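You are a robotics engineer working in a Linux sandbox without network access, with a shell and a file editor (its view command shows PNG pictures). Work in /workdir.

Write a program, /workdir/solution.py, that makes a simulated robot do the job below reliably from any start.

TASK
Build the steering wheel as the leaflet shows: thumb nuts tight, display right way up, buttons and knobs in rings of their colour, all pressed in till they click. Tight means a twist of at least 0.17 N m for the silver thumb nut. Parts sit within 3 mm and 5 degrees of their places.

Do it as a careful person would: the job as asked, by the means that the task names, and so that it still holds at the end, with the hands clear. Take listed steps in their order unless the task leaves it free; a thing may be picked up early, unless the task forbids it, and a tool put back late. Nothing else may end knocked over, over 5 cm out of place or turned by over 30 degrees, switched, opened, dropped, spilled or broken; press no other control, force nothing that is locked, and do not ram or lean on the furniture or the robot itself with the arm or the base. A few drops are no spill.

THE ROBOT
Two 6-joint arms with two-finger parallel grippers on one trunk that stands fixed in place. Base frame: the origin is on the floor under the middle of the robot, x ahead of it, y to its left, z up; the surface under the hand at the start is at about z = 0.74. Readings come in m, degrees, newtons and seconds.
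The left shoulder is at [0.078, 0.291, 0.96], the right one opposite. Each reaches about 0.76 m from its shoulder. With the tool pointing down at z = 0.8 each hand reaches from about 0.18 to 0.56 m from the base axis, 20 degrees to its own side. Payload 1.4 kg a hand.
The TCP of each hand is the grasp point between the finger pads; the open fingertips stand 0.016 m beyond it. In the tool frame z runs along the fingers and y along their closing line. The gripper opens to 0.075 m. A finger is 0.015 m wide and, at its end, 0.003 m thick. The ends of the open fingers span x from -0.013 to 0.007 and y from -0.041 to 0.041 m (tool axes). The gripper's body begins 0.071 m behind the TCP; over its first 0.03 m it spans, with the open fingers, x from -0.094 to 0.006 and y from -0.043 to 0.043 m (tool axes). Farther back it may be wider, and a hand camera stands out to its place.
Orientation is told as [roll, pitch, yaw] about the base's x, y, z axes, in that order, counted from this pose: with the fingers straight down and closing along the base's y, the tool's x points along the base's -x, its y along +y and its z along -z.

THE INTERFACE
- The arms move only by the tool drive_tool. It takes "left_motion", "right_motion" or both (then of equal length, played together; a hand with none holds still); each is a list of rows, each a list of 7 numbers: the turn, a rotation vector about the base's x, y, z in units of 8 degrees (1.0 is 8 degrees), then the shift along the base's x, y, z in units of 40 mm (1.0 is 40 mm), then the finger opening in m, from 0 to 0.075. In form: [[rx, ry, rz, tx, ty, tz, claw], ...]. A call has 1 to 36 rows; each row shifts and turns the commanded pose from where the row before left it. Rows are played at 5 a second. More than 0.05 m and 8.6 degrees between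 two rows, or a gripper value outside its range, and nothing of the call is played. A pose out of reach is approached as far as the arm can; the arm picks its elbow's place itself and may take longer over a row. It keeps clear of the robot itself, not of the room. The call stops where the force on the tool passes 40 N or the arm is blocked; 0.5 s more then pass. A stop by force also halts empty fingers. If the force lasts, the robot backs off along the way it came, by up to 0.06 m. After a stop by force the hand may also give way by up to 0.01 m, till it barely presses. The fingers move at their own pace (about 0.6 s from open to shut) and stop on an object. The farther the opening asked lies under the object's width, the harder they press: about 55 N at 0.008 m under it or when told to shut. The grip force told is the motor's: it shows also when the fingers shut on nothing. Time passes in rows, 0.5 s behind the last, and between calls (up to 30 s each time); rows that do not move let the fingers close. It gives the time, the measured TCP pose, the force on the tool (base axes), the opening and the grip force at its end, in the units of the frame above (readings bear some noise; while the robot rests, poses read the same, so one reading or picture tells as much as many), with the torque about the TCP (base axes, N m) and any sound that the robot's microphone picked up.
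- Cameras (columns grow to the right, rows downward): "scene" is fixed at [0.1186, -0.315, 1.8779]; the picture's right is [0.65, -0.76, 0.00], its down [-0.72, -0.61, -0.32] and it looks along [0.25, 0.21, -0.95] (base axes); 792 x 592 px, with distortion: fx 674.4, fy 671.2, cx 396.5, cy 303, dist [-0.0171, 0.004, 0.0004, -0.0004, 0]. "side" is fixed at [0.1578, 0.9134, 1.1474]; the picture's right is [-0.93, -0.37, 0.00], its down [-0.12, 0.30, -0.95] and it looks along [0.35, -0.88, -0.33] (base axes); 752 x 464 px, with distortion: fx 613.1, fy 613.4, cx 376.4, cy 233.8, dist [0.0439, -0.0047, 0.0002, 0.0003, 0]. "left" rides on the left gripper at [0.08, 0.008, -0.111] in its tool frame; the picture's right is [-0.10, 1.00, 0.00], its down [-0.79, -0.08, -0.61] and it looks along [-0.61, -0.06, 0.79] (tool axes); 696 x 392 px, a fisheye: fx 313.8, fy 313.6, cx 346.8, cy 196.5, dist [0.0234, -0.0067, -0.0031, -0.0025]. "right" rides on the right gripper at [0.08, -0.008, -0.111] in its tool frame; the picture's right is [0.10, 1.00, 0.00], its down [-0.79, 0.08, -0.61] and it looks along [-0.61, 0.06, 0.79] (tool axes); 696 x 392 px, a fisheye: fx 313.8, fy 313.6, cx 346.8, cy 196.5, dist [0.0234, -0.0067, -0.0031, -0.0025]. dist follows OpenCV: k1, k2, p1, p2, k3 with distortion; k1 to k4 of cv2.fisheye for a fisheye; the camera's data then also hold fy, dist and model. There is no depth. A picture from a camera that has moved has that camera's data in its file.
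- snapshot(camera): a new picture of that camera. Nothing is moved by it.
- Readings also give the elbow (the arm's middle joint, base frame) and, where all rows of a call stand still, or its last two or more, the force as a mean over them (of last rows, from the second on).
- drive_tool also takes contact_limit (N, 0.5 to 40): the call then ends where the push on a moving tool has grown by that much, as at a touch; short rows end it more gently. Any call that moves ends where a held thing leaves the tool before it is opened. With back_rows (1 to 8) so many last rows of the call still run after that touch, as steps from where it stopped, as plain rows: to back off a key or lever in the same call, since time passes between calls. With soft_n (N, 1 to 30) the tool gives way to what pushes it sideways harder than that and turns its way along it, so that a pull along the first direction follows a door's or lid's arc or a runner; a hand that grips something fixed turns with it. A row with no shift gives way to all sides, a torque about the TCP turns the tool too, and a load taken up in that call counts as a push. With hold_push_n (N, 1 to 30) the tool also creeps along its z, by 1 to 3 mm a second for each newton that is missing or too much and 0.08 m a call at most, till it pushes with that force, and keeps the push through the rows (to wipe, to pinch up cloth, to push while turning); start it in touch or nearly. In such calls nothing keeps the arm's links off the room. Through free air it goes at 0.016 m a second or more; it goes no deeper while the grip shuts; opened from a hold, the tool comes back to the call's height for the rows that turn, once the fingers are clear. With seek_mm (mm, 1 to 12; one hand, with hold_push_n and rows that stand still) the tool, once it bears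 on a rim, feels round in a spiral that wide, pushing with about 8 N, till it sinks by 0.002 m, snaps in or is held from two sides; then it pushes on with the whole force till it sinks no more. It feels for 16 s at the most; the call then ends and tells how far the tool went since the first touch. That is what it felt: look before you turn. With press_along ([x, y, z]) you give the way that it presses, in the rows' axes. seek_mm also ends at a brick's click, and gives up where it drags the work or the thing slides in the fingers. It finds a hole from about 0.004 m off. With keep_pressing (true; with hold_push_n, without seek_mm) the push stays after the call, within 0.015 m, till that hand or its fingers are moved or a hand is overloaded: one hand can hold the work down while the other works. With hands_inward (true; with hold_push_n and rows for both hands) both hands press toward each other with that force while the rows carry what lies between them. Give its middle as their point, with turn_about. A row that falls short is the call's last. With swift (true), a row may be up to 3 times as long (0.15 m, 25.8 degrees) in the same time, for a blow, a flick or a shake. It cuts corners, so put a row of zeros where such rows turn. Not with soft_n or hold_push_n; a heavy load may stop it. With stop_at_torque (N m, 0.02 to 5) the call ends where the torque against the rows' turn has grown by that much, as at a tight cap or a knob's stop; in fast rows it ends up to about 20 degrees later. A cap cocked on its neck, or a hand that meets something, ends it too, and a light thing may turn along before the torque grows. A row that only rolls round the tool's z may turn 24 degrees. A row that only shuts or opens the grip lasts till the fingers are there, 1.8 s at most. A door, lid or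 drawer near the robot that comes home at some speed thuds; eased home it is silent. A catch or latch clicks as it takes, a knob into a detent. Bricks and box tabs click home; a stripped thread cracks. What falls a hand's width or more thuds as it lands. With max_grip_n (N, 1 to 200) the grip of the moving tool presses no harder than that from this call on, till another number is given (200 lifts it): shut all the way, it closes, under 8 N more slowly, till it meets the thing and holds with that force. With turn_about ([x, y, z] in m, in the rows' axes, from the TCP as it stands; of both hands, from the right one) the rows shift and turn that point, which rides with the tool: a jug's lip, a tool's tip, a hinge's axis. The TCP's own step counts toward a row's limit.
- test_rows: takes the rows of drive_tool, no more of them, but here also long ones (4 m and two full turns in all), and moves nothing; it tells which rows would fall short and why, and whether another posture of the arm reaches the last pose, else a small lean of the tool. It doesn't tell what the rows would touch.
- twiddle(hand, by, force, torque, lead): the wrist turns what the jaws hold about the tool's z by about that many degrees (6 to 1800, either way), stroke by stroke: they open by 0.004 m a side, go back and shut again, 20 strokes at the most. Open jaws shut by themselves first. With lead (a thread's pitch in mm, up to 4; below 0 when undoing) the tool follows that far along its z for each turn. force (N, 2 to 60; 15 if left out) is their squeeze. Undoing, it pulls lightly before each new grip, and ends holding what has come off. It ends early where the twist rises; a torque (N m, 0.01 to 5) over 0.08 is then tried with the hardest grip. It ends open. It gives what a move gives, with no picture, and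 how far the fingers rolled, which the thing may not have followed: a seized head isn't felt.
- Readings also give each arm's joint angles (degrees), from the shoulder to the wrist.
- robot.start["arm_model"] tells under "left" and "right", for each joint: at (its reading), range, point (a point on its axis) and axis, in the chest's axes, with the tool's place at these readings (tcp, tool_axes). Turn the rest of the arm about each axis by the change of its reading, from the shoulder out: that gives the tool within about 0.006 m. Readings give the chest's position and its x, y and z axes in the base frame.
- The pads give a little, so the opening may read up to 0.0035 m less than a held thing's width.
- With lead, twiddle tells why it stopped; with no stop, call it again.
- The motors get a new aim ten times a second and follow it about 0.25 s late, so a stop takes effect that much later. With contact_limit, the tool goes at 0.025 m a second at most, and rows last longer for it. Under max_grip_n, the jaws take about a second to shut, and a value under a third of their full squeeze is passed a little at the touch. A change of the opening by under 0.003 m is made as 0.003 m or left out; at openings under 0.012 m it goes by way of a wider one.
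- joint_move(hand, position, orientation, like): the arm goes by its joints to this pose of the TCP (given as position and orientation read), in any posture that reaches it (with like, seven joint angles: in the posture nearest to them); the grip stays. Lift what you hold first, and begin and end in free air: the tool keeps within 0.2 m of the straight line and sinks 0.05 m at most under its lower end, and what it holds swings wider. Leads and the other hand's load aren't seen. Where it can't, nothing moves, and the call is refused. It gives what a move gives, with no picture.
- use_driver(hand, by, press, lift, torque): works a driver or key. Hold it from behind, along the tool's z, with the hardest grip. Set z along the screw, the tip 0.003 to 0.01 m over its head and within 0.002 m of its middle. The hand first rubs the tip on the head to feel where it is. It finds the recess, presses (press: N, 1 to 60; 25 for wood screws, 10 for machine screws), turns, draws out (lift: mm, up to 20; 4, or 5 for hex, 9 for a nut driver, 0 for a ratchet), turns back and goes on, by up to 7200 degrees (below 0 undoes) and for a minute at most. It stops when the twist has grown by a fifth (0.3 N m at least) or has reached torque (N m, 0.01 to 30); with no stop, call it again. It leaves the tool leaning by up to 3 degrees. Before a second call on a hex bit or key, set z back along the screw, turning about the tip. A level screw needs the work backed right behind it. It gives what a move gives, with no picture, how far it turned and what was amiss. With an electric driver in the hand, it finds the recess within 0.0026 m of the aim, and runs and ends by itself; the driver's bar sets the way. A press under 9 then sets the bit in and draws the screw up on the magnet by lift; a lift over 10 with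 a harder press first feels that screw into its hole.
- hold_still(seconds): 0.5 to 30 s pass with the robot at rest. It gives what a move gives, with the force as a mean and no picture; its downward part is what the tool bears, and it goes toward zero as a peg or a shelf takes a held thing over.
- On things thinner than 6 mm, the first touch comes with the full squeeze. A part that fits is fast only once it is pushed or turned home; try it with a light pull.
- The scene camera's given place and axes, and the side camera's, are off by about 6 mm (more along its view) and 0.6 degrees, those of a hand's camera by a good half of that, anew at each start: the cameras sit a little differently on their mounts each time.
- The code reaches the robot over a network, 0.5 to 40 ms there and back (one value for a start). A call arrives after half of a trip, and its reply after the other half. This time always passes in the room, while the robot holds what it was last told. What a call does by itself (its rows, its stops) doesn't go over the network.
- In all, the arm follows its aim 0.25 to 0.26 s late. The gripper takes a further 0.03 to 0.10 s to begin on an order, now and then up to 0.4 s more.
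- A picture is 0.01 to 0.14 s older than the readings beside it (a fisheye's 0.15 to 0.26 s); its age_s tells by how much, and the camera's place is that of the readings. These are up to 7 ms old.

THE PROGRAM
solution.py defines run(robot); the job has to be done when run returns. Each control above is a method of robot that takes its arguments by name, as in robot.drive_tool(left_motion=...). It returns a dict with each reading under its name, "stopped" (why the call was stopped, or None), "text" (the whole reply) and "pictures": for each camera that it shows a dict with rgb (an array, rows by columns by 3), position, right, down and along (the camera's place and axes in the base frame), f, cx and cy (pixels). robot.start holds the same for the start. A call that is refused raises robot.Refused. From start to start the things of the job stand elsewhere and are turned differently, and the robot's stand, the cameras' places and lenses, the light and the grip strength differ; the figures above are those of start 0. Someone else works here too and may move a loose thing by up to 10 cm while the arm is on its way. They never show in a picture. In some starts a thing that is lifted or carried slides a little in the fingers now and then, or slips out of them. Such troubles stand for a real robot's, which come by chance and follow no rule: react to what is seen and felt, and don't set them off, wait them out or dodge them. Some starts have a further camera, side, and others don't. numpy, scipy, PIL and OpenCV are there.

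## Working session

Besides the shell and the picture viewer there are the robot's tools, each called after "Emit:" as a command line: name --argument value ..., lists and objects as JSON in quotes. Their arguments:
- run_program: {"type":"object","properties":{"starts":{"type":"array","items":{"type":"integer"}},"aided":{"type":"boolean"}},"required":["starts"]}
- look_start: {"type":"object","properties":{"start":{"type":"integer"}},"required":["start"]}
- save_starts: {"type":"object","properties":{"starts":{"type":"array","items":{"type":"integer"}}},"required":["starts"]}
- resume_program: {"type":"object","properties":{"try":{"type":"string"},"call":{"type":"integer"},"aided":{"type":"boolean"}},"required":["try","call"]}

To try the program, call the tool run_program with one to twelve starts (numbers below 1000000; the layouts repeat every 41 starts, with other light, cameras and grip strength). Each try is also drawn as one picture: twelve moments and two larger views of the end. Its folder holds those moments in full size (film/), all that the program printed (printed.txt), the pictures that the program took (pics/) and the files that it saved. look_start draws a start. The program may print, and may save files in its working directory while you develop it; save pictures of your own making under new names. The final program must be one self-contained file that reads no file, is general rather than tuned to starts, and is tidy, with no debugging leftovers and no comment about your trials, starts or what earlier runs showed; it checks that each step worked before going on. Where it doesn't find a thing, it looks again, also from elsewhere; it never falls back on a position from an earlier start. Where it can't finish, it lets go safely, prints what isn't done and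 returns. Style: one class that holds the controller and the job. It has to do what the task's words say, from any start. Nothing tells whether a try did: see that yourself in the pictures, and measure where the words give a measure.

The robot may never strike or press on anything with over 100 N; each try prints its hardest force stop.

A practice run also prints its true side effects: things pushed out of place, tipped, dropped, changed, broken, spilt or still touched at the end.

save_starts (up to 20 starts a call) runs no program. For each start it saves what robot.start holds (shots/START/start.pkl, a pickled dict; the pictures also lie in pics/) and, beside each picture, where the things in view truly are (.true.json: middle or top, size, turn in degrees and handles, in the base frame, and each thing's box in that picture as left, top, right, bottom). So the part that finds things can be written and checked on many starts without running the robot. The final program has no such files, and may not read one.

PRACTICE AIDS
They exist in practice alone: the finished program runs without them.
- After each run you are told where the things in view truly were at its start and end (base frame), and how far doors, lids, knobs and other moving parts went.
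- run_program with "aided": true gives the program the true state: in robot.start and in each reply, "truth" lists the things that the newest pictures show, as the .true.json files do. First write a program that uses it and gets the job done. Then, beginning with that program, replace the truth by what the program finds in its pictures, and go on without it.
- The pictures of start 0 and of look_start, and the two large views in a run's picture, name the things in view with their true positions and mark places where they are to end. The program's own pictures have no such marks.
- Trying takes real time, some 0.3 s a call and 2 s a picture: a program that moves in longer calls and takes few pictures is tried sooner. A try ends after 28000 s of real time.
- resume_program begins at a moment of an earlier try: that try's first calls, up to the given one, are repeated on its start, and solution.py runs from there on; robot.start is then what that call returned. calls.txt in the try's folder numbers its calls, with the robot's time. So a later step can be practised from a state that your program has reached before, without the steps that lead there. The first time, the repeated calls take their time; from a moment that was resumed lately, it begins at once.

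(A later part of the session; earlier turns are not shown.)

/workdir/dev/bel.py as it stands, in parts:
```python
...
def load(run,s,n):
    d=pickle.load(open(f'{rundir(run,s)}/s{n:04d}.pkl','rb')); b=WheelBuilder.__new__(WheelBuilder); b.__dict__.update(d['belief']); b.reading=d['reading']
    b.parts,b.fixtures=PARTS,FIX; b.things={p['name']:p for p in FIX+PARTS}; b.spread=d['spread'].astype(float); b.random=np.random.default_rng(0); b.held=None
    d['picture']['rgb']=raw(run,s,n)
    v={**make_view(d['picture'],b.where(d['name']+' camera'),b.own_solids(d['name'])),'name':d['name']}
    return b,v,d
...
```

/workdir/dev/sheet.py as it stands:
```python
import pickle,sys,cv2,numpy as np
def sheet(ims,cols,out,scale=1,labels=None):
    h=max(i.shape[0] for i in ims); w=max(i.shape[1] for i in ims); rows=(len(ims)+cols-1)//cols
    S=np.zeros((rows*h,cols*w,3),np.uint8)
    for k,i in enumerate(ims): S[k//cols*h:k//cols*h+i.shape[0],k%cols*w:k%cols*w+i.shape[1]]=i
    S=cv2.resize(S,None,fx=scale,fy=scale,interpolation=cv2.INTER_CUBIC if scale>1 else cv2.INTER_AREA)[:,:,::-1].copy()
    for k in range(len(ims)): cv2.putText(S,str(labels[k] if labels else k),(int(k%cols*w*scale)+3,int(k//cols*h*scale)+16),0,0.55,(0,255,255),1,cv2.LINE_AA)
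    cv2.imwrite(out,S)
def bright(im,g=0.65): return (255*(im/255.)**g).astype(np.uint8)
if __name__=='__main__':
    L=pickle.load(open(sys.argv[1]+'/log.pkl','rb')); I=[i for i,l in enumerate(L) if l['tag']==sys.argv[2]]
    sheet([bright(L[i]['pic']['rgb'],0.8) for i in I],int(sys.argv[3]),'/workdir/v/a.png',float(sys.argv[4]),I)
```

```bash
cd /workdir && cat dev/hook.py dev/e9.py dev/L dev/M; ls runs/020_start2
```

```text
# ---- practice hooks
import pickle, time as _time, traceback
np.set_printoptions(precision=1, suppress=True, linewidth=220)
U6 = np.array([1e3, 1e3, 1e3, 57.3, 57.3, 57.3])
_W = WheelBuilder
_state = dict(calls=0, truth=None, time=0.0, fails={})
_log = open('log.txt', 'w')
STATE, MAXFAIL, STOP_AFTER, PICS = None, 4, None, True
def say(*a): print(f"[{_state['calls']}]", *a, file=_log, flush=True)
NAMES = {'paddle bar': ('shift paddle bar', (0, -.4, 2)), 'spacer': ('wheel spacer', (0, -8, 7)), 'wheel plate': ('steering wheel plate', (0, 11, 2)), 'clamp plate': ('clamp plate', (0, -8, 4)), 'display': ('dash display', (0, 0, 4))}
for _c in BUTTONS: NAMES[_c + ' button'] = (_c + ' push button', (0, 0, .5))
for _c in KNOBS: NAMES[_c + ' knob'] = (_c + ' rotary knob', (0, 0, 3))
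for _i in range(3): NAMES[f'thumb nut {_i + 1}'] = ('silver thumb nut', (0, 0, 6.3))
def show(T): return np.r_[T[:3, 3] * 1e3, heading(T[:3, 0]), math.degrees(math.acos(min(T[2, 2], 1)))]
def showtool(T): return np.r_[T[:3, 3] * 1e3, wrap(heading(T[:3, 1]) - 90), math.degrees(math.atan2(-T[2, 0], -T[2, 2])), math.degrees(math.asin(T[2, 1]))]
def true_of(b, name, T=None):
    if name not in NAMES or not _state['truth'] or name not in b.value: return ''
    T = b.where(name) if T is None else T
    n, c = NAMES[name]; P = carry(T, np.array(c) * MM); L = [t for t in _state['truth'] if t['name'] == n]
    if not L: return ''
    t = min(L, key=lambda t: np.linalg.norm(P - t['centre']))
    return f"| true {(np.array(t['centre']) * 1e3).round().astype(int)} y{t['yaw']:.0f} t{t['tilt']} bel-true {(P - t['centre']) * 1e3} y{heading(T[:3, 0]):.0f} t{show(T)[4]:.0f}"
def _short(s):
    for a, c in (('the force on the tool changed by as much as was asked', 'TOUCH'), ("; the commanded pose now lies on the row's line, as far along as the tool got", ''), ('; the commanded pose is now the measured one', ''), ('stopped in ', ''), (' (right hand)', ''), (' (left hand)', '')): s = s.replace(a, c)
    return s
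class _Spy:
    def __init__(s, robot): s._r = robot; s.start = robot.start; s.Refused = robot.Refused; _state['truth'] = robot.start.get('truth')
    def __getattr__(s, name):
        f = getattr(s._r, name)
        def call(**kw):
            try: r = f(**kw)
            finally: _state['calls'] += 1
            if r.get('truth'): _state['truth'] = r['truth']
            _state['time'] = r.get('time', _state['time'])
            extra = {k.replace('the left tool ', '').replace('the right tool ', '')[:24]: v for k, v in r.items() if 'joints allow' not in k and k not in ('taken', 'stops so far', 'text', 'pictures', 'truth', 'stopped', 'time', 'chest position', 'chest axes') and not k.startswith(('left_', 'right_', 'left joints', 'right joints', 'taken', 'stopped in'))}
            if name == 'drive_tool':
                h = 'left' if 'left_motion' in kw else 'right'; o = {k: v for k, v in kw.items() if 'motion' not in k and k != 'press_along'}
                say(f"    d {h[0]} n{len(kw[h + '_motion'])} t{r['time']:.0f}", o or '', 'F', np.array(r.get(h + '_mean force', r[h + '_contact_force'])), 'tz', r[h + '_torque'][2], 'w%.1f g%.0f' % (r[h + '_grip_width'] * 1e3, r[h + '_gripper_force']), 'HEARD ' + str(extra.pop('heard')) if 'heard' in extra else '', _short(r.get('stopped') or ''), extra or '')
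            return r
        return call
_init = _W.__init__
def _init2(self, robot): _init(self, _Spy(robot))
_W.__init__ = _init2
_KEYS = ('value', 'carrier', 'slot', 'angles', 'opening', 'told_mount', 'known', 'seated', 'blocks', 'false_places')
_snap = _W.snap
def _snap2(self, camera):
    v = _snap(self, camera); v['n'] = _state['calls']
    if PICS:
        v['draw'] = cv2.resize((255 * (v['picture']['rgb'] / 255.) ** .75).astype(np.uint8), None, fx=2, fy=2, interpolation=cv2.INTER_CUBIC)
        cv2.imwrite(f"o{v['n']:04d}.jpg", v['draw'][:, :, ::-1], [cv2.IMWRITE_JPEG_QUALITY, 80])
        pickle.dump(dict(picture={k: x for k, x in v['picture'].items() if k != 'rgb'}, name=camera, belief={k: getattr(self, k) for k in _KEYS}, spread=self.spread.astype(np.float32),
                     reading={k: x for k, x in self.reading.items() if k not in ('pictures', 'text', 'truth')}, truth=_state['truth']), open(f"s{v['n']:04d}.pkl", 'wb'))
    return v
_W.snap = _snap2
def _dots(b, view, name, shape, T, good):
    if not PICS: return
    view['camera'] = b.where(view['name'] + ' camera')
    t = edge_table(view, shape or b.things[name]['shape'], T, b.screens(view, name), 3)
    if t is not None:
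        ok = (t['weights'] * np.exp(-.5 * (t['offsets'] / .8) ** 2)).sum(1) > .2
        for p, o in zip(t['pixels'], ok): cv2.circle(view['draw'], tuple(np.round(((p + .5) * 2 - .5) * 8).astype(int)), 7, ((0, 255, 0) if good else (255, 255, 0)) if o else (255, 0, 255), -1, cv2.LINE_AA, 3)
        cv2.imwrite(f"o{view['n']:04d}.jpg", view['draw'][:, :, ::-1], [cv2.IMWRITE_JPEG_QUALITY, 80])
_observe = _W.observe
def _observe2(self, view, name, *a, **k):
    box, used = [], []; m, ac = self.measure, self.accept
    self.measure = lambda *a, **k: box.append(m(*a, **k)) or box[-1]
    self.accept = lambda f: (used.append(f), ac(f))
    try: good = _observe(self, view, name, *a, **k)
    finally: del self.measure, self.accept
    f = used[-1] if used else box[0]
    _dots(self, view, name, k.get('shape'), self.where(name), good)
    held = self.held and self.held['part']['name'] == name
    say(f"   see {view['name'][0]} {name} {'ok' if good else 'NO'}{' WIDE' if f is not box[0] else ''}", '/'.join('%.2f' % x['merit'] for x in box), f"n{f['count']}", f['step'] * U6, 'sd', np.sqrt(np.diag(f['doubt'])) * U6, true_of(self, name))
    return good
_W.observe = _observe2
_note = _W.note
def _note2(self, view, s):
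    _note(self, view, s); n = s['item']['name']; _dots(self, view, n, None, self.where(n), True)
    say(f"   spot {view['name'][0]} {n} {s['score']:.2f} p{s['paint']:.2f} e{s['share']:.2f} r{s['rest']}", show(self.where(n)).round().astype(int), true_of(self, n))
_W.note = _note2
def _trace(fn, text=None, after=None):
    f = getattr(_W, fn)
    def g(self, *a, **k):
        if text: say(' ', fn, text(self, *a, **k))
        try: r = f(self, *a, **k)
        except Trouble as e:
            if not hasattr(e, 'said'): e.said = 1; say('TROUBLE in', fn, e)
            raise
        if after: say(' ', fn, '->', after(self, r, *a, **k))
        return r
    setattr(_W, fn, g)
_trace('plan', after=lambda b, w, p, *a, **k: w and f"{w['hand']} cost {w['cost']:.2f} tool {showtool(b.resting(p) @ w['poses']).round().astype(int)} rel pitch {math.degrees(math.acos(-w['poses'][2, 2])):.0f} w{w['widths'] * 1e3:.1f} " + ('seat' if w['straight'] else 'relay' if 'lying' in w else 'ROUGH %.0f %.0f' % tuple(np.degrees(np.arcsin(w['poses'][[0, 2], 1])))))
_trace('plan_load', after=lambda b, w, a: f"sq{b.held.get('square')} w{b.held['width'] * 1e3:.1f} " + ('seat' if w is None else f"place {show(w).round().astype(int)} tool {showtool(b.load_at(w)).round().astype(int)}"))
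_trace('plan_drag', after=lambda b, r, p: f"{r[0]} tool {showtool(r[1]).round().astype(int)} move {r[2] * 1e3} from {show(b.resting(p)).round().astype(int)} to {show(r[3]).round().astype(int)}")
_trace('search', lambda b, items: [i['name'] for i in items][:4], lambda b, r, items: ['missing'] + [i['name'] for i in items if i['name'] not in b.known])
_trace('height_over_seat', after=lambda b, r: '%.1f' % (r * 1e3))
_trace('look_at_work', after=lambda b, r, h: (step_between(b.seat_of(b.held['part']), b.where(b.held['part']['name']))[:3] * 1e3, 'tilt %.1f' % show(b.where(b.held['part']['name']))[4]))
_trace('seen_at_seat', after=lambda b, r, h, p: (None if r is None else r * U6, true_of(b, p['name'], b.seat_of(p))))
_trace('plan_strokes', after=lambda b, r, p: (r[0], 'pitch %.0f' % showtool(r[1])[4], round(r[2]), round(r[3])))
for _fn in ('pick', 'locate', 'confirm', 'advance', 'approach', 'inspect', 'insert', 'seat', 'tighten', 'travel', 'drive'): _trace(_fn)
for _fn in ('recover', 'lay_down', 'release', 'press_home', 'drag', 'distrust'):
    if hasattr(_W, _fn): _trace(_fn, lambda *a, **k: '')
_work = _W.work_on
def _work2(self, part, aside=False):
    n = part['name']
    if n in self.done: return True
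    if STOP_AFTER and STOP_AFTER in self.done: raise Trouble('enough')
    if _state['fails'].get(n, 0) >= MAXFAIL:
        if part['kind'] == 'plate': raise Trouble('gave up on ' + n)
        say('GIVE UP', n); print('GIVE UP', n); self.done.append(n); return True
    d = {k: v for k, v in self.__dict__.items() if k not in ('robot', 'parts', 'fixtures', 'things') and not callable(v)}
    d['reading'] = {k: v for k, v in self.reading.items() if k not in ('pictures', 'truth')}; d['calls'] = _state['calls']
    if not self.held: pickle.dump(d, open(f"c{_state['calls']:04d}.pkl", 'wb'))
    say('====', n, 'aside' * aside, 't%.0f' % _state['time'])
    ok = _work(self, part, aside)
    if not ok: _state['fails'][n] = _state['fails'].get(n, 0) + 1
    return ok
_W.work_on = _work2
_hemmed = _W.is_hemmed_in
_W.is_hemmed_in = lambda self, part: not self.seated and _hemmed(self, part)
def restore(robot):
    import base64, zlib
    d = pickle.loads(zlib.decompress(base64.b64decode(STATE))); _state['calls'] = d.pop('calls')
    b = WheelBuilder.__new__(WheelBuilder); b.__dict__.update(d); b.robot = _Spy(robot)
    b.fixtures, b.parts = make_fixtures(), make_parts(); b.things = {i['name']: i for i in b.fixtures + b.parts}; b.survey = lambda: None
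    return b
def run(robot):
    try: (restore(robot) if STATE else WheelBuilder(robot)).run()
    except Exception: say(traceback.format_exc()); raise
    say('END t%.0f' % _state['time'])
def run(robot):
    b = WheelBuilder(robot); b.survey()
    def stuck(p):
        T = b.resting(p)
        return min(b.taking_costs(h, p, T[None], p['holds'], b.obstacles([p['name']])).min() for h in HANDS) > 1.7
    for p in b.parts[1:]:
        n = p['name']
        for k in range(4):
            if n not in b.known or not stuck(p): break
            b.work_on(p, True)
            if n in b.known and not stuck(p):
                try: b.locate(p, True)
                except Trouble as e: say('lost', e)
        if k: print(n, k, 'steps', 'STUCK' if n not in b.known or stuck(p) else 'free')
    p = b.things['display']; n = 'display'; rng = np.random.default_rng(int(b.where('jig')[0, 3] * 1e5))
    tests = [(20, 0, 48), (16, 0, 48), (16, 6, 48), (12, 10, 48), (10, 0, 40), (20, 4, 48), (6, 0, 32), (22, 0, 48)]
    for k in rng.permutation(len(tests))[:2]:
        rho, alpha, theta = tests[k]
        try:
            if n not in b.known: b.search([p])
            if np.min([np.linalg.norm((b.where(n)[:3, 3] - shoulder_of(h))[:2]) for h in HANDS]) > .47 or b.where(n)[2, 3] > .7505: b.work_on(p, True)
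            b.locate(p, True)
            L = leaning_holds(44, 16); r_, y_, p_ = combinations(range(4, 23, 2), (0, 180), range(-28, 57, 4)); L = some(L, (r_ == rho) & (p_ == theta))
            sg = np.sign(L['poses'][:, 0, 2]); L['poses'] = spin('z', alpha * sg) @ L['poses']
            L = joined(L, {**L, 'poses': spin('z', 180) @ L['poses']}); T = b.resting(p)
            c = {h: b.costs(h, T[None], L, b.obstacles([n]))[0] for h in HANDS}; h = min(HANDS, key=lambda h: c[h].min())
            if c[h].min() == np.inf or T[2, 2] < .97: print('infeasible', tests[k], show(T)); continue
            way = {**some(L, c[h].argmin()), 'hand': h}
            if h in b.parked: b.take_turn(h); b.inspect(h, p)
            say('==== TEST', tests[k]); b.pick(p, way); out = []
            for i in range(3):
                b.loosen(n, spread_of(1, .3, 1, 3, 2, 3)); b.observe(b.snap(h), n); W = b.where(n)
                t = [t for t in _state['truth'] if 'display' in t['name']][0]
                out.append('w%.1f true y%.0f t%.0f bel y%.0f t%.0f' % (b.reading[h + '_grip_width'] * 1e3, wrap(t['yaw'] - heading(T[:3, 0])), t['tilt'], wrap(heading(W[:3, 0]) - heading(T[:3, 0])), show(W)[4]))
                b.drive(h, [b.aim[h]] * 36); b.rise(h, .02 * (-1) ** i); 
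            print(tests[k], 'w%.1f' % (way['widths'] * 1e3), ' | '.join(out)); b.lay_down(T)
        except Trouble as e: print('trouble', tests[k], e); b.recover()
    for h in HANDS: b.park(h)
#!/bin/bash
# L run start from to [width]: lines of a log
awk -v a=$3 -v b=$4 '{n=substr($1,2,length($1)-2)+0} n>=a && n<=b' /workdir/runs/*$1_start$2/log.txt | sed 's/  */ /g; s/\[ /[/g; s/ \]/]/g; s/np.float64//g; s/array//g' | cut -c1-${5:-190}
#!/usr/bin/env python
"""M run start n n n ... [crop=x0,y0,x1,y1] [cols=3] [w=464]: montage of overlay pictures into v/a.png"""
import sys,glob,cv2,numpy as np
a=[x for x in sys.argv[1:] if '=' not in x]; o=dict(x.split('=') for x in sys.argv[1:] if '=' in x)
ims=[];run,start=a[0],a[1]
for n in a[2:]:
    if ':' in n: start,n=n.split(':')
    d=glob.glob(f'/workdir/runs/*{run}_start{start}')[0]
    if 'raw' in o:
        import os; A=sorted(int(os.path.basename(f)[1:5]) for f in glob.glob(d+'/s[0-9]*.pkl')); B=sorted((int(os.path.basename(f).split('_')[0]),f) for f in glob.glob(d+'/pics/*.png') if not os.path.basename(f).startswith('000_')); im=cv2.imread(B[len(B)-len(A)+A.index(int(n))][1]); im=cv2.resize((255*(im/255.)**.75).astype(np.uint8),None,fx=2,fy=2,interpolation=cv2.INTER_CUBIC)
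    else: im=cv2.imread(f'{d}/o{int(n):04d}.jpg')
    if 'crop' in o: x0,y0,x1,y1=[2*int(v) for v in o['crop'].split(',')]; im=im[y0:y1,x0:x1]
    w=int(o.get('w',464)); im=cv2.resize(im,(w,im.shape[0]*w//im.shape[1]),interpolation=cv2.INTER_AREA)
    cv2.putText(im,f'{start}:{n}',(4,14),0,.5,(0,255,255)); ims.append(im)
c=min(int(o.get('cols',3)),len(ims)); h=max(i.shape[0] for i in ims); ims=[np.pad(i,((0,h-i.shape[0]),(0,0),(0,0))) for i in ims]
ims+=[0*ims[0]]*(-len(ims)%c)
cv2.imwrite('/workdir/v/a.png',np.vstack([np.hstack(ims[i:i+c]) for i in range(0,len(ims),c)]))
c0003.pkl
c0045.pkl
c0057.pkl
c0069.pkl
c0081.pkl
c0097.pkl
calls.txt
film
film.png
log.txt
o0003.jpg
o0005.jpg
o0007.jpg
o0009.jpg
o0011.jpg
o0013.jpg
o0015.jpg
o0017.jpg
o0019.jpg
o0022.jpg
o0024.jpg
o0026.jpg
o0028.jpg
o0030.jpg
o0032.jpg
o0034.jpg
o0036.jpg
o0039.jpg
o0041.jpg
o0047.jpg
o0049.jpg
o0051.jpg
o0053.jpg
o0059.jpg
o0061.jpg
o0063.jpg
o0065.jpg
o0071.jpg
o0073.jpg
o0075.jpg
o0077.jpg
o0083.jpg
o0085.jpg
o0087.jpg
o0089.jpg
o0095.jpg
o0097.jpg
o0099.jpg
o0101.jpg
o0103.jpg
o0105.jpg
o0111.jpg
o0113.jpg
pics
printed.txt
s0003.pkl
s0005.pkl
s0007.pkl
s0009.pkl
s0011.pkl
s0013.pkl
s0015.pkl
s0017.pkl
s0019.pkl
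s0022.pkl
s0024.pkl
s0026.pkl
s0028.pkl
s0030.pkl
s0032.pkl
s0034.pkl
s0036.pkl
s0039.pkl
s0041.pkl
s0047.pkl
s0049.pkl
s0051.pkl
s0053.pkl
s0059.pkl
s0061.pkl
s0063.pkl
s0065.pkl
s0071.pkl
s0073.pkl
s0075.pkl
s0077.pkl
s0083.pkl
s0085.pkl
s0087.pkl
s0089.pkl
s0095.pkl
s0097.pkl
s0099.pkl
s0101.pkl
s0103.pkl
s0105.pkl
s0111.pkl
s0113.pkl
solution.py
```

```bash
cd /workdir && cat runs/020_start2/printed.txt; dev/L 020 2 40 125 220 | grep -v "see . \(jig\|tray\|rack\)" | head -90
```

```text
right grip 3 steps STUCK
infeasible (22, 0, 48) [ 642.4 -385.5  751.9 -106.4    0.1]
infeasible (6, 0, 32) [ 640.5 -385.8  751.4 -109.3    0.1]
[40] d r n8 t85 {'contact_limit': 15} F [-3.4 -2.2 1.3] tz 0.05 w0.0 g42 
[41] see r right grip ok 0.75/0.76 n161 [1.6 3.3 -2.9 -0. -0.3 0.1] sd [2.2 2.5 3.2 0.4 0.5 0.6] 
[42] d r n6 t87 {'contact_limit': 15} F [-3.9 -1.4 1.2] tz 0.02 w0.0 g42 
[43] d r n8 t89 {'contact_limit': 4} F [-4.2 -1.8 1.1] tz 0.04 w0.0 g42 
[44] d r n16 t93 {'hold_push_n': 3} F [1. 0.8 -0.2] tz 0.0 w0.0 g42 
[45] d r n6 t94 F [1.8 0.5 -2.1] tz -0.03 w0.0 g43 
[45] ==== right grip aside t94
[45] plan -> right cost 2.53 tool [657 -72 764 60 45 -6] rel pitch 45 w32.0 ROUGH 8 -6
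[46] d r n18 t99 F [-3. -1.5 0.] tz -0.02 w74.9 g0 
[47] spot r right grip 0.76 p0.78 e0.93 r1 [675 -13 747 -77 42] 
[48] d r n8 t102 F [-0.4 -0.2 -0.3] tz 0.06 w74.9 g0 
[49] see r right grip ok 0.92 n83 [-0.2 -0.8 0.2 -0. -0. -0.2] sd [0.8 0.9 0.6 0.3 0.3 0.5] 
[49] plan -> None
[49] drag 
[49] plan_drag -> right tool [669 -47 786 -30 30 30] move [-25. -43.3 0.] from [675 -14 747 -77 42] to [661 -59 747 -101 42]
[50] d r n13 t106 F [-1.6 -0.7 1.] tz -0.01 w0.0 g41 
[51] see r right grip ok 0.86 n112 [1.9 -3.1 0.9 0. -0.1 -0.1] sd [3.6 4.2 5. 0.5 0.7 0.7] 
[52] d r n8 t108 {'contact_limit': 15} F [-3.7 -1.1 0.3] tz 0.01 w0.0 g41 
[53] see r right grip ok 0.85/0.87 n121 [-2.2 1.9 -1.1 -0. 0.2 0.3] sd [2.1 2.3 2.9 0.4 0.5 0.5] 
[54] d r n6 t110 {'contact_limit': 15} F [-2.7 -1.6 0.4] tz 0.06 w0.0 g41 
[55] d r n9 t112 {'contact_limit': 4} F [-3.7 -1.9 2.8] tz 0.03 w0.0 g41 
[56] d r n16 t116 {'hold_push_n': 3} F [-1.3 -0.6 4.3] tz -0.02 w0.0 g41 
[57] d r n6 t118 F [0.7 -0.4 -1.3] tz -0.01 w0.0 g40 
[57] ==== right grip aside t118
[57] plan -> right cost 3.25 tool [646 -60 769 -78 0 30] rel pitch 18 w35.1 ROUGH -20 -9
[58] d r n15 t122 F [0.2 0.5 0.7] tz -0.04 w74.6 g0 
[59] spot r right grip 0.75 p0.77 e0.93 r1 [675 -14 747 -77 42] 
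[60] d r n8 t124 F [-0.2 -1. -1.1] tz 0.0 w74.6 g0 
[61] see r right grip ok 0.92 n83 [-0.2 -0.7 0.2 -0. -0. -0.1] sd [0.8 0.9 0.6 0.3 0.3 0.5] 
[61] plan -> None
[61] drag 
[61] plan_drag -> right tool [669 -48 786 -30 30 30] move [-25. -43.3 0.] from [674 -14 747 -77 42] to [661 -60 747 -101 42]
[62] d r n13 t128 F [0.3 0.6 0.6] tz 0.0 w0.0 g39 
[63] see r right grip ok 0.84/0.86 n118 [1.8 -3.8 3.8 0. -0.2 -0.3] sd [3.4 4.1 4.8 0.5 0.6 0.7] 
[64] d r n7 t130 {'contact_limit': 15} F [-4.7 -1.6 0.4] tz -0.02 w0.0 g38 
[65] see r right grip ok 0.86 n116 [-2.2 3.3 -3. 0. 0.3 0.4] sd [2.1 2.3 2.9 0.4 0.5 0.5] 
[66] d r n6 t132 {'contact_limit': 15} F [-2.5 -1.5 1.] tz 0.0 w0.0 g38 
[67] d r n9 t134 {'contact_limit': 4} F [-3.9 -2.2 0.5] tz 0.02 w0.0 g38 
[68] d r n16 t138 {'hold_push_n': 3} F [-0.1 0.5 0.7] tz 0.0 w0.0 g38 
[69] d r n6 t140 F [1.5 0.6 -0.3] tz -0.03 w0.0 g38 
[69] ==== right grip aside t140
[69] plan -> right cost 3.25 tool [646 -61 769 -78 0 30] rel pitch 18 w35.0 ROUGH -19 -9
[70] d r n15 t144 F [-4. -0.3 0.4] tz -0.02 w74.9 g0 
[71] spot r right grip 0.75 p0.78 e0.93 r1 [675 -14 747 -76 42] 
[72] d r n8 t146 F [3. 2.1 -0.6] tz 0.03 w74.9 g0 
[73] see r right grip ok 0.92 n83 [-0.1 -0.5 0.2 -0. -0. -0.1] sd [0.8 0.9 0.6 0.3 0.2 0.5] 
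[73] plan -> None
[73] drag 
[73] plan_drag -> right tool [670 -49 786 -30 30 30] move [-25. -43.3 0.] from [675 -15 747 -76 42] to [662 -61 747 -100 42]
[74] d r n13 t150 F [-2.1 -1.2 1.4] tz 0.02 w0.0 g40 
[75] see r right grip ok 0.85/0.85 n117 [2.6 -3.3 3.3 0.2 -0.2 -0.5] sd [3.5 4.1 4.9 0.5 0.6 0.7] 
[76] d r n7 t152 {'contact_limit': 15} F [2.4 0.8 0.5] tz -0.01 w0.0 g40 
[77] see r right grip ok WIDE 0.72/0.88 n116 [-2.8 2. -3.6 -0.1 0.4 0.3] sd [2. 2.3 2.9 0.4 0.5 0.5] 
[78] d r n6 t154 {'contact_limit': 15} F [-3.4 -1.6 1.] tz 0.06 w0.0 g40 
[79] d r n9 t157 {'contact_limit': 4} F [-4. -1.8 0.5] tz 0.02 w0.0 g41 
[80] d r n16 t160 {'hold_push_n': 3} F [-1.9 -0.7 4.7] tz -0.04 w0.0 g41 
[81] d r n6 t162 F [0.1 -0.1 -1.7] tz 0.03 w0.0 g41 
[81] ==== display aside t162
[81] plan -> right cost 4.62 tool [642 -383 776 -108 -16 14] rel pitch 21 w46.3 relay
[82] d r n15 t166 F [0.4 -0.1 0.1] tz -0.02 w74.9 g0 
[83] spot r display 0.98 p0.98 e0.99 r-1 [644 -384 752 -108 0] | true [640 -386 756] y-108 t0 bel-true [4.4 1.6 -0.1] y-108 t0
[84] d r n16 t170 F [-0.1 -0.1 -0.9] tz 0.04 w74.9 g0 
[85] see r display ok 0.94 n180 [-1.1 -2. 1.1 0.1 -0.3 0.1] sd [0.8 0.7 0.6 0.3 0.2 0.4] | true [640 -386 756] y-108 t0 bel-true [3.2 0.1 0.3] y-108 t0
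[85] plan -> None
[85] drag 
[85] plan_drag -> right tool [631 -407 786 45 10 -20] move [-60.6 35. 0.] from [643 -386 752 -108 0] to [599 -374 752 -170 0]
[86] d r n17 t175 F [0.8 0.2 0.4] tz -0.03 w0.0 g35 
[87] see r display ok 0.98 n177 [-0.7 -1.5 -6.1 -0.7 0.4 0.] sd [3.5 4.2 4.4 0.4 0.7 0.6] | true [640 -386 756] y-108 t0 bel-true [3.5 -0.1 0.3] y-108 t0
[88] d r n8 t177 {'contact_limit': 15} F [-3.6 -0.5 0.1] tz 0.0 w0.0 g35 
[89] see r display ok 0.98 n159 [1. -0.1 1.6 -0.2 -0.3 -0.2] sd [1.9 2. 2.6 0.3 0.4 0.3] | true [640 -386 756] y-108 t0 bel-true [3.2 -0.1 0.3] y-108 t0
[90] d r n5 t179 {'contact_limit': 15} F [1.1 -0.2 0.5] tz -0.02 w0.0 g35 
[91] d r n9 t181 {'contact_limit': 4} F [4.3 0.5 1.7] tz 0.0 w0.0 g35 row 6: TOUCH 
[92] d r n21 t185 {'hold_push_n': 3} F [-0.3 0.1 4.9] tz 0.02 w0.0 g35 
[93] d r n6 t187 F [0. -0.2 -1.3] tz 0.01 w0.0 g34 
[93] plan -> right cost 2.63 tool [594 -374 775 -18 18 6] rel pitch 19 w58.3 ROUGH -28 6
[94] d r n8 t190 F [-1.8 0.8 0.] tz -0.03 w74.9 g0 
[95] spot r display 1.02 p1.02 e0.99 r-1 [643 -384 751 -106 0] | true [638 -385 756] y-107 t0 bel-true [5.4 0.7 -0.5] y-106 t0
[96] d r n17 t194 F [-2.8 0.3 0.4] tz 0.02 w74.9 g0 
[97] see r display ok 0.95 n177 [-0.8 -1.5 0.8 0.2 -0.3 0.2] sd [0.8 0.6 0.6 0.3 0.2 0.4] | true [638 -385 756] y-107 t0 bel-true [4.4 -0.5 -0.1] y-106 t0
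[97] see r purple knob ok 1.01 n99 [-0.5 0.7 -0.1 -0. -0. -4.] sd [1.2 1.1 0.6 0.3 0.3 8.4] | true [585 -336 755] y-109 t0 bel-true [4. -0.2 -0.] y-108 t0
[97] plan -> None
[97] ==== display aside t194
[97] plan -> None
[98] d r n16 t198 F [-3.2 1.8 -0.2] tz -0.03 w74.9 g0 
[99] spot r display 0.91 p0.91 e0.99 r-1 [643 -384 751 -106 0] | true [638 -385 756] y-107 t0 bel-true [4.8 1.2 -0.8] y-106 t0
[100] d r n16 t203 F [3.6 -0.4 0.4] tz 0.03 w74.9 g0 
[101] see r display ok 0.93 n182 [-1. -2.1 1.1 0.1 -0.3 0.1] sd [0.8 0.7 0.6 0.2 0.2 0.4] | true [638 -385 756] y-107 t0 bel-true [3.4 -0.4 -0.2] y-106 t0
[101] plan -> None
[101] drag 
[101] plan_drag -> right tool [630 -406 785 45 10 -20] move [-60.6 35. 0.] from [641 -385 752 -106 0] to [598 -374 752 -169 0]
```

```bash
cd /workdir && cat dev/smoke.py dev/core.py; ls dev/worlds | head -3; dev/L 020 2 1 40 200 | grep -i "grip\|===="
```

```text
"""runs the job against a perfect stand-in robot without pictures"""
import sys,os,pickle,glob,json,time
os.makedirs('/tmp/smoke',exist_ok=True); os.chdir('/tmp/smoke')
exec(compile(''.join(open(f).read() for f in sorted(glob.glob('/workdir/src/p*.py')))+'\n'+open('/workdir/dev/hook.py').read(),'src','exec'))
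PICS=False
def truth(s):
    seen={}
    for f in sorted(glob.glob(f'/workdir/shots/{s}/pics/*.true.json')):
        d=json.load(open(f))
        for t in (d if isinstance(d,list) else d['things']): seen[(t['name'],tuple(t['centre']))]=t
    return list(seen.values())
class Fake:
    class Refused(Exception): pass
    def __init__(s,st): s.start=st; s.T={h:told_tool(st,h) for h in HANDS}; s.w={h:.075 for h in HANDS}; s.t=0; s.b=None; s.n=0; s.worst=9
    def drive_tool(s,**k):
        h='left' if 'left_motion' in k else 'right'; m=3 if k.get('swift') else 1; r={'stopped':None}
        assert 1<=len(k[h+'_motion'])<=36
        for row in k[h+'_motion']:
            row=np.array(row); assert np.linalg.norm(row[:3])*8<8.6*m and np.linalg.norm(row[3:6])*.04<.05*m and 0<=row[6]<=.075,row
            s.T[h]=nudge(s.T[h],np.r_[row[3:6]*.04,np.radians(row[:3]*8)]); s.w[h]=row[6]; s.t+=.2
            if joint_room(arm_angles(h,s.T[h]))<-1: say('BEYOND',np.degrees(arm_angles(h,s.T[h])))
        s.t+=.5
        if k.get('hold_push_n',0)>=18: r['heard']='snap'
        for g in HANDS:
            r[g+'_position']=s.T[g][:3,3]; r[g+'_orientation']=Rotation.from_matrix((s.T[g]@TOOL_DOWN)[:3,:3]).as_euler('xyz',degrees=True)
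            r[g+'_grip_width']=s.w[g] if s.w[g]>0 else s.want; r[g+'_gripper_force']=24; r[g+'_contact_force']=[0,0,0]; r[g+'_torque']=[0,0,.5*(0<s.w[g]<.016)]
        r['time']=s.t; return r
def world(s,yaw0=180):
    st=pickle.load(open(f'/workdir/shots/{s}/start.pkl','rb')); f=Fake(st); f.want=.02; b=WheelBuilder(f); out,b.bare=pickle.load(open(f'/workdir/dev/worlds/world{s}.pkl','rb')); L=truth(s)
    if 'jig' not in out:
        J={0:(.487,-.043),8:(.44,-.11),12:(.49,-.05),20:(.44,-.14),21:(.44,-.04),24:(.44,.0),33:(.49,-.1),37:(.44,-.1),34:(.49,0)}[s]; out['jig']=shift(*J,TABLE)@spin('z',-90)
    for n,d in (('rack',shift(0,-.198)),('tray',shift(.31,.01)),('leaflet',shift(0,.195)@b.fixtures[3]['rests'][0])): out.setdefault(n,out['jig']@d)
    for p in b.parts:
        n=p['name']
        if n not in NAMES: continue
        t=[t for t in L if t['name']==NAMES[n][0]][int(n[-1])-1 if 'nut' in n else 0]
        if t['tilt']>30: out[n]=pose(t['centre'])@spin('z',t['yaw']+yaw0)@spin('y',t['tilt'])@shift(z=-.0005)
        else: out[n]=pose(t['centre'])@spin('z',t['yaw'])@pose(-np.array(NAMES[n][1])*MM)
    b.known=set(out)
    for n,P in out.items(): b.believe(n,P,spread_of(1,1,1,1,1,1))
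    b.snap=lambda c:{'name':c}; b.observe=lambda *a,**k:True
    b.spot=lambda v,items,near=None:[i['name'] for i in items]; b.search=lambda items:None
    b.seen_at_seat=lambda *a:np.zeros(6); b.height_over_seat=lambda:0.0
    pick=b.pick
    def pick2(p,w):
        f.want=(w['widths'] if 'lying' in w else p['holds']['widths'][0] if not is_round(p) or abs(w['poses'][2,1])<.6 else w['widths'])-.001; pick(p,w)
    b.pick=pick2
    return b
if __name__=='__main__':
    for s in sys.argv[1:]:
        _log=open(f'log{s}.txt','w'); _state['fails']={}; t=time.time(); b=world(int(s)); b.run(); print(s,'robot time %.0f'%b.reading['time'],'calls',_state['calls'],'cpu %.0f'%(time.time()-t),flush=True)
import pickle,sys
import glob
exec(compile(''.join(open(f).read() for f in sorted(glob.glob('/workdir/src/p*.py'))),'src','exec'))
from sheet import sheet,bright
DOWN=np.diag([-1.,1.,-1.])
def read(r,h): return pose(r[h+'_position'],Rotation.from_euler('xyz',r[h+'_orientation'],degrees=True).as_matrix()@DOWN)
def gripper(w,g=0.0):
    S=[]
    for s in (1,-1):
        h=w*500
        P=[(7,0,16),(-4,0,16),(7,2.5,16),(-4,2.5,16),(7,0,-62),(7,30,-62),(-75,0,-62),(-75,28,-62)]
        S.append(solid([(x,s*(y+h),z) for x,y,z in P]))
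    S.append(prism(rectangle(-94,12,-70,70),-90,-56))
    return S
def hview(l,camera=None):
    p=l['pic']; C=told_camera(p); U,_,V=np.linalg.svd(C[:3,:3]); C[:3,:3]=U@V
    if l['cam'] not in HANDS: return make_view(p,C)
    T=read(l['read'],l['cam'])
    if camera is not None: T=camera@inverse(C)@T; C=camera
    return make_view(p,C,screens_of(gripper(l['read'][l['cam']+'_grip_width']),T))
def draw(view,shape,T,screens=(),k=2,im=None,crop=False):
    if im is None: im=cv2.resize(bright(view['picture']['rgb'],.8),None,fx=k,fy=k,interpolation=cv2.INTER_CUBIC)
    t=edge_table(view,shape,T,screens,3)
    if t is None: return im
    ok=(t['weights']*np.exp(-.5*(t['offsets']/.8)**2)).sum(1)>.2
    for p,o in zip(t['pixels'],ok): cv2.circle(im,tuple(np.round(((p+.5)*k-.5)*8).astype(int)),8,(0,255,0) if o else (255,0,255),-1,cv2.LINE_AA,3)
    if crop:
        c=(t['pixels'].min(0)+t['pixels'].max(0))/2*k; im=cv2.getRectSubPix(im,(crop,crop),tuple(map(float,c)))
    return im
def cov(*s): 
    s=np.array(s,float); return np.diag(np.r_[s[:3]*MM,np.radians(s[3:])]**2)
def learn(build,par,free,obs,iters=4,spread=None,verbose=True,wide=0):
    """obs: list of [view, T_expected, T_fit]; joint refinement of the dimensions"""
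    for it in range(iters):
        shape=build(par); alt=[build({**par,k:par[k]+1e-4}) for k in free]
        H=np.eye(len(free))*0.05; g=np.zeros(len(free)); rs=[]
        for o in obs:
            view,T0,T=o[:3]; sp=spread if len(o)<4 else o[3]
            w=max(1.0,(wide or 1.8)*(1-it/max(iters-3,1)))
            t=edge_table(view,shape,T,(),int(2.5*w+2))
            if t is None: continue
            T=o[2]=nudge(T,settle_edges(t,np.linalg.inv(sp),step_between(T,T0),[w]*4)[0])
            t=edge_table(view,shape,T,(),int(2.5*w+2))
            if t is None: continue
            b=t['weights']*np.exp(-.5*(t['offsets']/w)**2); tot=b.sum(1); tr=tot/(tot+.15); r=(b*t['offsets']).sum(1)/(tot+1e-9)
            eye=carry(inverse(T),view['camera'][:3,3]); P0=visible_edges(shape,eye)[0]; Jp=np.zeros((len(r),len(free)))
            for j,a in enumerate(alt):
                P1=visible_edges(a,eye)[0]
                if P1.shape!=P0.shape: continue
                d=(P1-P0)[t['keep']]@T[:3,:3].T/1e-4; d[np.linalg.norm(d,axis=1)>0.02]=0
                Jp[:,j]=(d*t['jacobian'][:,:3]).sum(1)
            J=t['jacobian']; pri=np.linalg.inv(sp); A=J.T@(J*tr[:,None])+np.pad(pri,(0,1))+np.diag([0]*6+[10.]); B=J.T@(Jp*tr[:,None]); ga=J.T@(tr*r)+np.r_[pri@step_between(T,T0),0]
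            H+=Jp.T@(Jp*tr[:,None])-B.T@np.linalg.solve(A,B); g+=Jp.T@(tr*r)-B.T@np.linalg.solve(A,ga); rs.append((np.sqrt((tr*r*r).sum()/tr.sum()),tr.mean()/.85))
        d=np.linalg.solve(H,g)
        for k,x in zip(free,d): par[k]+=x
    if verbose:
        print('rms,share',np.round(np.mean(rs,0),3),'min share',np.round(np.min(rs,0)[1],2)); sd=np.sqrt(np.diag(np.linalg.inv(H)))
        print(' '.join(f'{k}={par[k]:.2f}({s:.2f})' for k,s in zip(free,sd)))
    return par
world0.pkl
world1.pkl
world10.pkl
[3] spot s left grip 0.81 p0.89 e0.82 r0 [701 -132 748 168 0] 
[3] spot s right grip 0.77 p0.85 e0.82 r0 [692 -6 748 -86 0] 
[3] ==== right grip aside t7
[17] spot r right grip 0.67 p0.78 e0.71 r1 [694 -6 747 -84 42] 
[19] see r right grip ok 0.66/0.67 n97 [-2.7 -4.2 2.1 -0. -0.3 -0.5] sd [1. 1. 0.7 0.3 0.3 0.6] 
[34] spot l right grip 0.80 p0.90 e0.77 r0 [583 82 754 -90 0] 
[36] see l right grip NO 0.00/0.00 n119 [0. 0. 0. 0. 0. 0.] sd [0.7 0.6 0.6 0.3 0.3 0.5] 
[36] spot l right grip 0.62 p0.76 e0.62 r0 [683 -29 748 96 0] 
[39] see r right grip ok WIDE 0.36/0.70 n124 [-3.5 17.5 3.4 0.8 -0.2 -0.4] sd [4.2 5.1 5.9 0.5 0.8 1.] 
```

```bash
cd /workdir && ls v | head -50; ls; python - <<'E'
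import json,glob
for f in sorted(glob.glob('shots/2/pics/*.true.json'))[:1]+['shots/2/pics/000_scene.true.json']:
    try: d=json.load(open(f))
    except Exception as e: print(e); continue
    for t in (d if isinstance(d,list) else d['things']): print({k:v for k,v in t.items() if k not in('box',)})
    print()
E
```

```text
a.png
b.png
d_0_scene.png
d_10_scene.png
d_11_scene.png
d_12_scene.png
d_13_scene.png
d_13_survey.png
d_14_scene.png
d_15_scene.png
d_16_scene.png
d_17_scene.png
d_18_scene.png
d_19_scene.png
d_1_scene.png
d_1_survey.png
d_20_scene.png
d_21_scene.png
d_22_scene.png
d_23_scene.png
d_24_scene.png
d_25_scene.png
d_26_scene.png
d_26_survey.png
d_27_scene.png
d_28_scene.png
d_29_scene.png
d_2_scene.png
d_30_scene.png
d_31_scene.png
d_32_scene.png
d_33_scene.png
d_34_scene.png
d_35_scene.png
d_36_scene.png
d_37_scene.png
d_38_scene.png
d_38_survey.png
d_39_scene.png
d_3_scene.png
d_40_scene.png
d_4_scene.png
d_5_scene.png
d_6_scene.png
d_7_scene.png
d_8_scene.png
d_9_scene.png
leaf.png
m0.png
m12.png
build.py
dev
pics
runs
shots
solution.py
src
src_old6
start0
v
{'name': 'shift paddle bar', 'centre': [0.411, 0.355, 0.764], 'size': [0.196, 0.076, 0.004], 'yaw': -103.0, 'tilt': 0, 'foot_top_z': [0.762, 0.766]}
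{'name': 'wheel spacer', 'centre': [0.461, -0.336, 0.747], 'size': [0.073, 0.055, 0.014], 'yaw': 77.0, 'tilt': 0, 'foot_top_z': [0.74, 0.754]}
{'name': 'steering wheel plate', 'centre': [0.583, 0.29, 0.764], 'size': [0.262, 0.158, 0.004], 'yaw': -87.0, 'tilt': 0, 'foot_top_z': [0.762, 0.766]}
{'name': 'clamp plate', 'centre': [0.358, -0.271, 0.744], 'size': [0.073, 0.055, 0.008], 'yaw': -119.0, 'tilt': 0, 'foot_top_z': [0.74, 0.748]}
{'name': 'silver thumb nut', 'centre': [0.489, 0.085, 0.746], 'size': [0.023, 0.023, 0.013], 'yaw': -157.0, 'tilt': 0, 'foot_top_z': [0.74, 0.753]}
{'name': 'silver thumb nut', 'centre': [0.462, -0.108, 0.746], 'size': [0.023, 0.023, 0.013], 'yaw': -86.0, 'tilt': 0, 'foot_top_z': [0.74, 0.753]}
{'name': 'silver thumb nut', 'centre': [0.486, 0.023, 0.746], 'size': [0.023, 0.023, 0.013], 'yaw': 170.0, 'tilt': 0, 'foot_top_z': [0.74, 0.753]}
{'name': 'red push button', 'centre': [0.394, -0.05, 0.758], 'size': [0.018, 0.018, 0.025], 'yaw': 137.0, 'tilt': 0, 'foot_top_z': [0.746, 0.771]}
{'name': 'yellow push button', 'centre': [0.356, 0.224, 0.749], 'size': [0.018, 0.018, 0.025], 'yaw': 88.0, 'tilt': 73, 'foot_top_z': [0.736, 0.761]}
{'name': 'white push button', 'centre': [0.337, -0.102, 0.749], 'size': [0.018, 0.018, 0.025], 'yaw': 132.0, 'tilt': 90, 'foot_top_z': [0.74, 0.758]}
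{'name': 'green push button', 'centre': [0.317, 0.162, 0.749], 'size': [0.018, 0.018, 0.025], 'yaw': -175.0, 'tilt': 90, 'foot_top_z': [0.74, 0.758]}
{'name': 'orange push button', 'centre': [0.388, -0.175, 0.749], 'size': [0.018, 0.018, 0.025], 'yaw': 63.0, 'tilt': 90, 'foot_top_z': [0.74, 0.758]}
{'name': 'blue push button', 'centre': [0.392, 0.048, 0.758], 'size': [0.018, 0.018, 0.025], 'yaw': -89.0, 'tilt': 0, 'foot_top_z': [0.746, 0.771]}
{'name': 'purple rotary knob', 'centre': [0.586, -0.336, 0.755], 'size': [0.023, 0.023, 0.022], 'yaw': -108.0, 'tilt': 0, 'foot_top_z': [0.744, 0.766]}
{'name': 'gold rotary knob', 'centre': [0.432, -0.437, 0.751], 'size': [0.023, 0.023, 0.022], 'yaw': 143.0, 'tilt': 0, 'foot_top_z': [0.74, 0.762]}
{'name': 'dash display', 'centre': [0.64, -0.386, 0.756], 'size': [0.082, 0.044, 0.024], 'yaw': -108.0, 'tilt': 0, 'foot_top_z': [0.744, 0.768]}

{'name': 'shift paddle bar', 'centre': [0.411, 0.355, 0.764], 'size': [0.196, 0.076, 0.004], 'yaw': -103.0, 'tilt': 0, 'foot_top_z': [0.762, 0.766]}
{'name': 'wheel spacer', 'centre': [0.461, -0.336, 0.747], 'size': [0.073, 0.055, 0.014], 'yaw': 77.0, 'tilt': 0, 'foot_top_z': [0.74, 0.754]}
{'name': 'steering wheel plate', 'centre': [0.583, 0.29, 0.764], 'size': [0.262, 0.158, 0.004], 'yaw': -87.0, 'tilt': 0, 'foot_top_z': [0.762, 0.766]}
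{'name': 'clamp plate', 'centre': [0.358, -0.271, 0.744], 'size': [0.073, 0.055, 0.008], 'yaw': -119.0, 'tilt': 0, 'foot_top_z': [0.74, 0.748]}
{'name': 'silver thumb nut', 'centre': [0.489, 0.085, 0.746], 'size': [0.023, 0.023, 0.013], 'yaw': -157.0, 'tilt': 0, 'foot_top_z': [0.74, 0.753]}
{'name': 'silver thumb nut', 'centre': [0.462, -0.108, 0.746], 'size': [0.023, 0.023, 0.013], 'yaw': -86.0, 'tilt': 0, 'foot_top_z': [0.74, 0.753]}
{'name': 'silver thumb nut', 'centre': [0.486, 0.023, 0.746], 'size': [0.023, 0.023, 0.013], 'yaw': 170.0, 'tilt': 0, 'foot_top_z': [0.74, 0.753]}
{'name': 'red push button', 'centre': [0.394, -0.05, 0.758], 'size': [0.018, 0.018, 0.025], 'yaw': 137.0, 'tilt': 0, 'foot_top_z': [0.746, 0.771]}
{'name': 'yellow push button', 'centre': [0.356, 0.224, 0.749], 'size': [0.018, 0.018, 0.025], 'yaw': 88.0, 'tilt': 73, 'foot_top_z': [0.736, 0.761]}
{'name': 'white push button', 'centre': [0.337, -0.102, 0.749], 'size': [0.018, 0.018, 0.025], 'yaw': 132.0, 'tilt': 90, 'foot_top_z': [0.74, 0.758]}
{'name': 'green push button', 'centre': [0.317, 0.162, 0.749], 'size': [0.018, 0.018, 0.025], 'yaw': -175.0, 'tilt': 90, 'foot_top_z': [0.74, 0.758]}
{'name': 'orange push button', 'centre': [0.388, -0.175, 0.749], 'size': [0.018, 0.018, 0.025], 'yaw': 63.0, 'tilt': 90, 'foot_top_z': [0.74, 0.758]}
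{'name': 'blue push button', 'centre': [0.392, 0.048, 0.758], 'size': [0.018, 0.018, 0.025], 'yaw': -89.0, 'tilt': 0, 'foot_top_z': [0.746, 0.771]}
{'name': 'purple rotary knob', 'centre': [0.586, -0.336, 0.755], 'size': [0.023, 0.023, 0.022], 'yaw': -108.0, 'tilt': 0, 'foot_top_z': [0.744, 0.766]}
{'name': 'gold rotary knob', 'centre': [0.432, -0.437, 0.751], 'size': [0.023, 0.023, 0.022], 'yaw': 143.0, 'tilt': 0, 'foot_top_z': [0.74, 0.762]}
{'name': 'dash display', 'centre': [0.64, -0.386, 0.756], 'size': [0.082, 0.044, 0.024], 'yaw': -108.0, 'tilt': 0, 'foot_top_z': [0.744, 0.768]}
```

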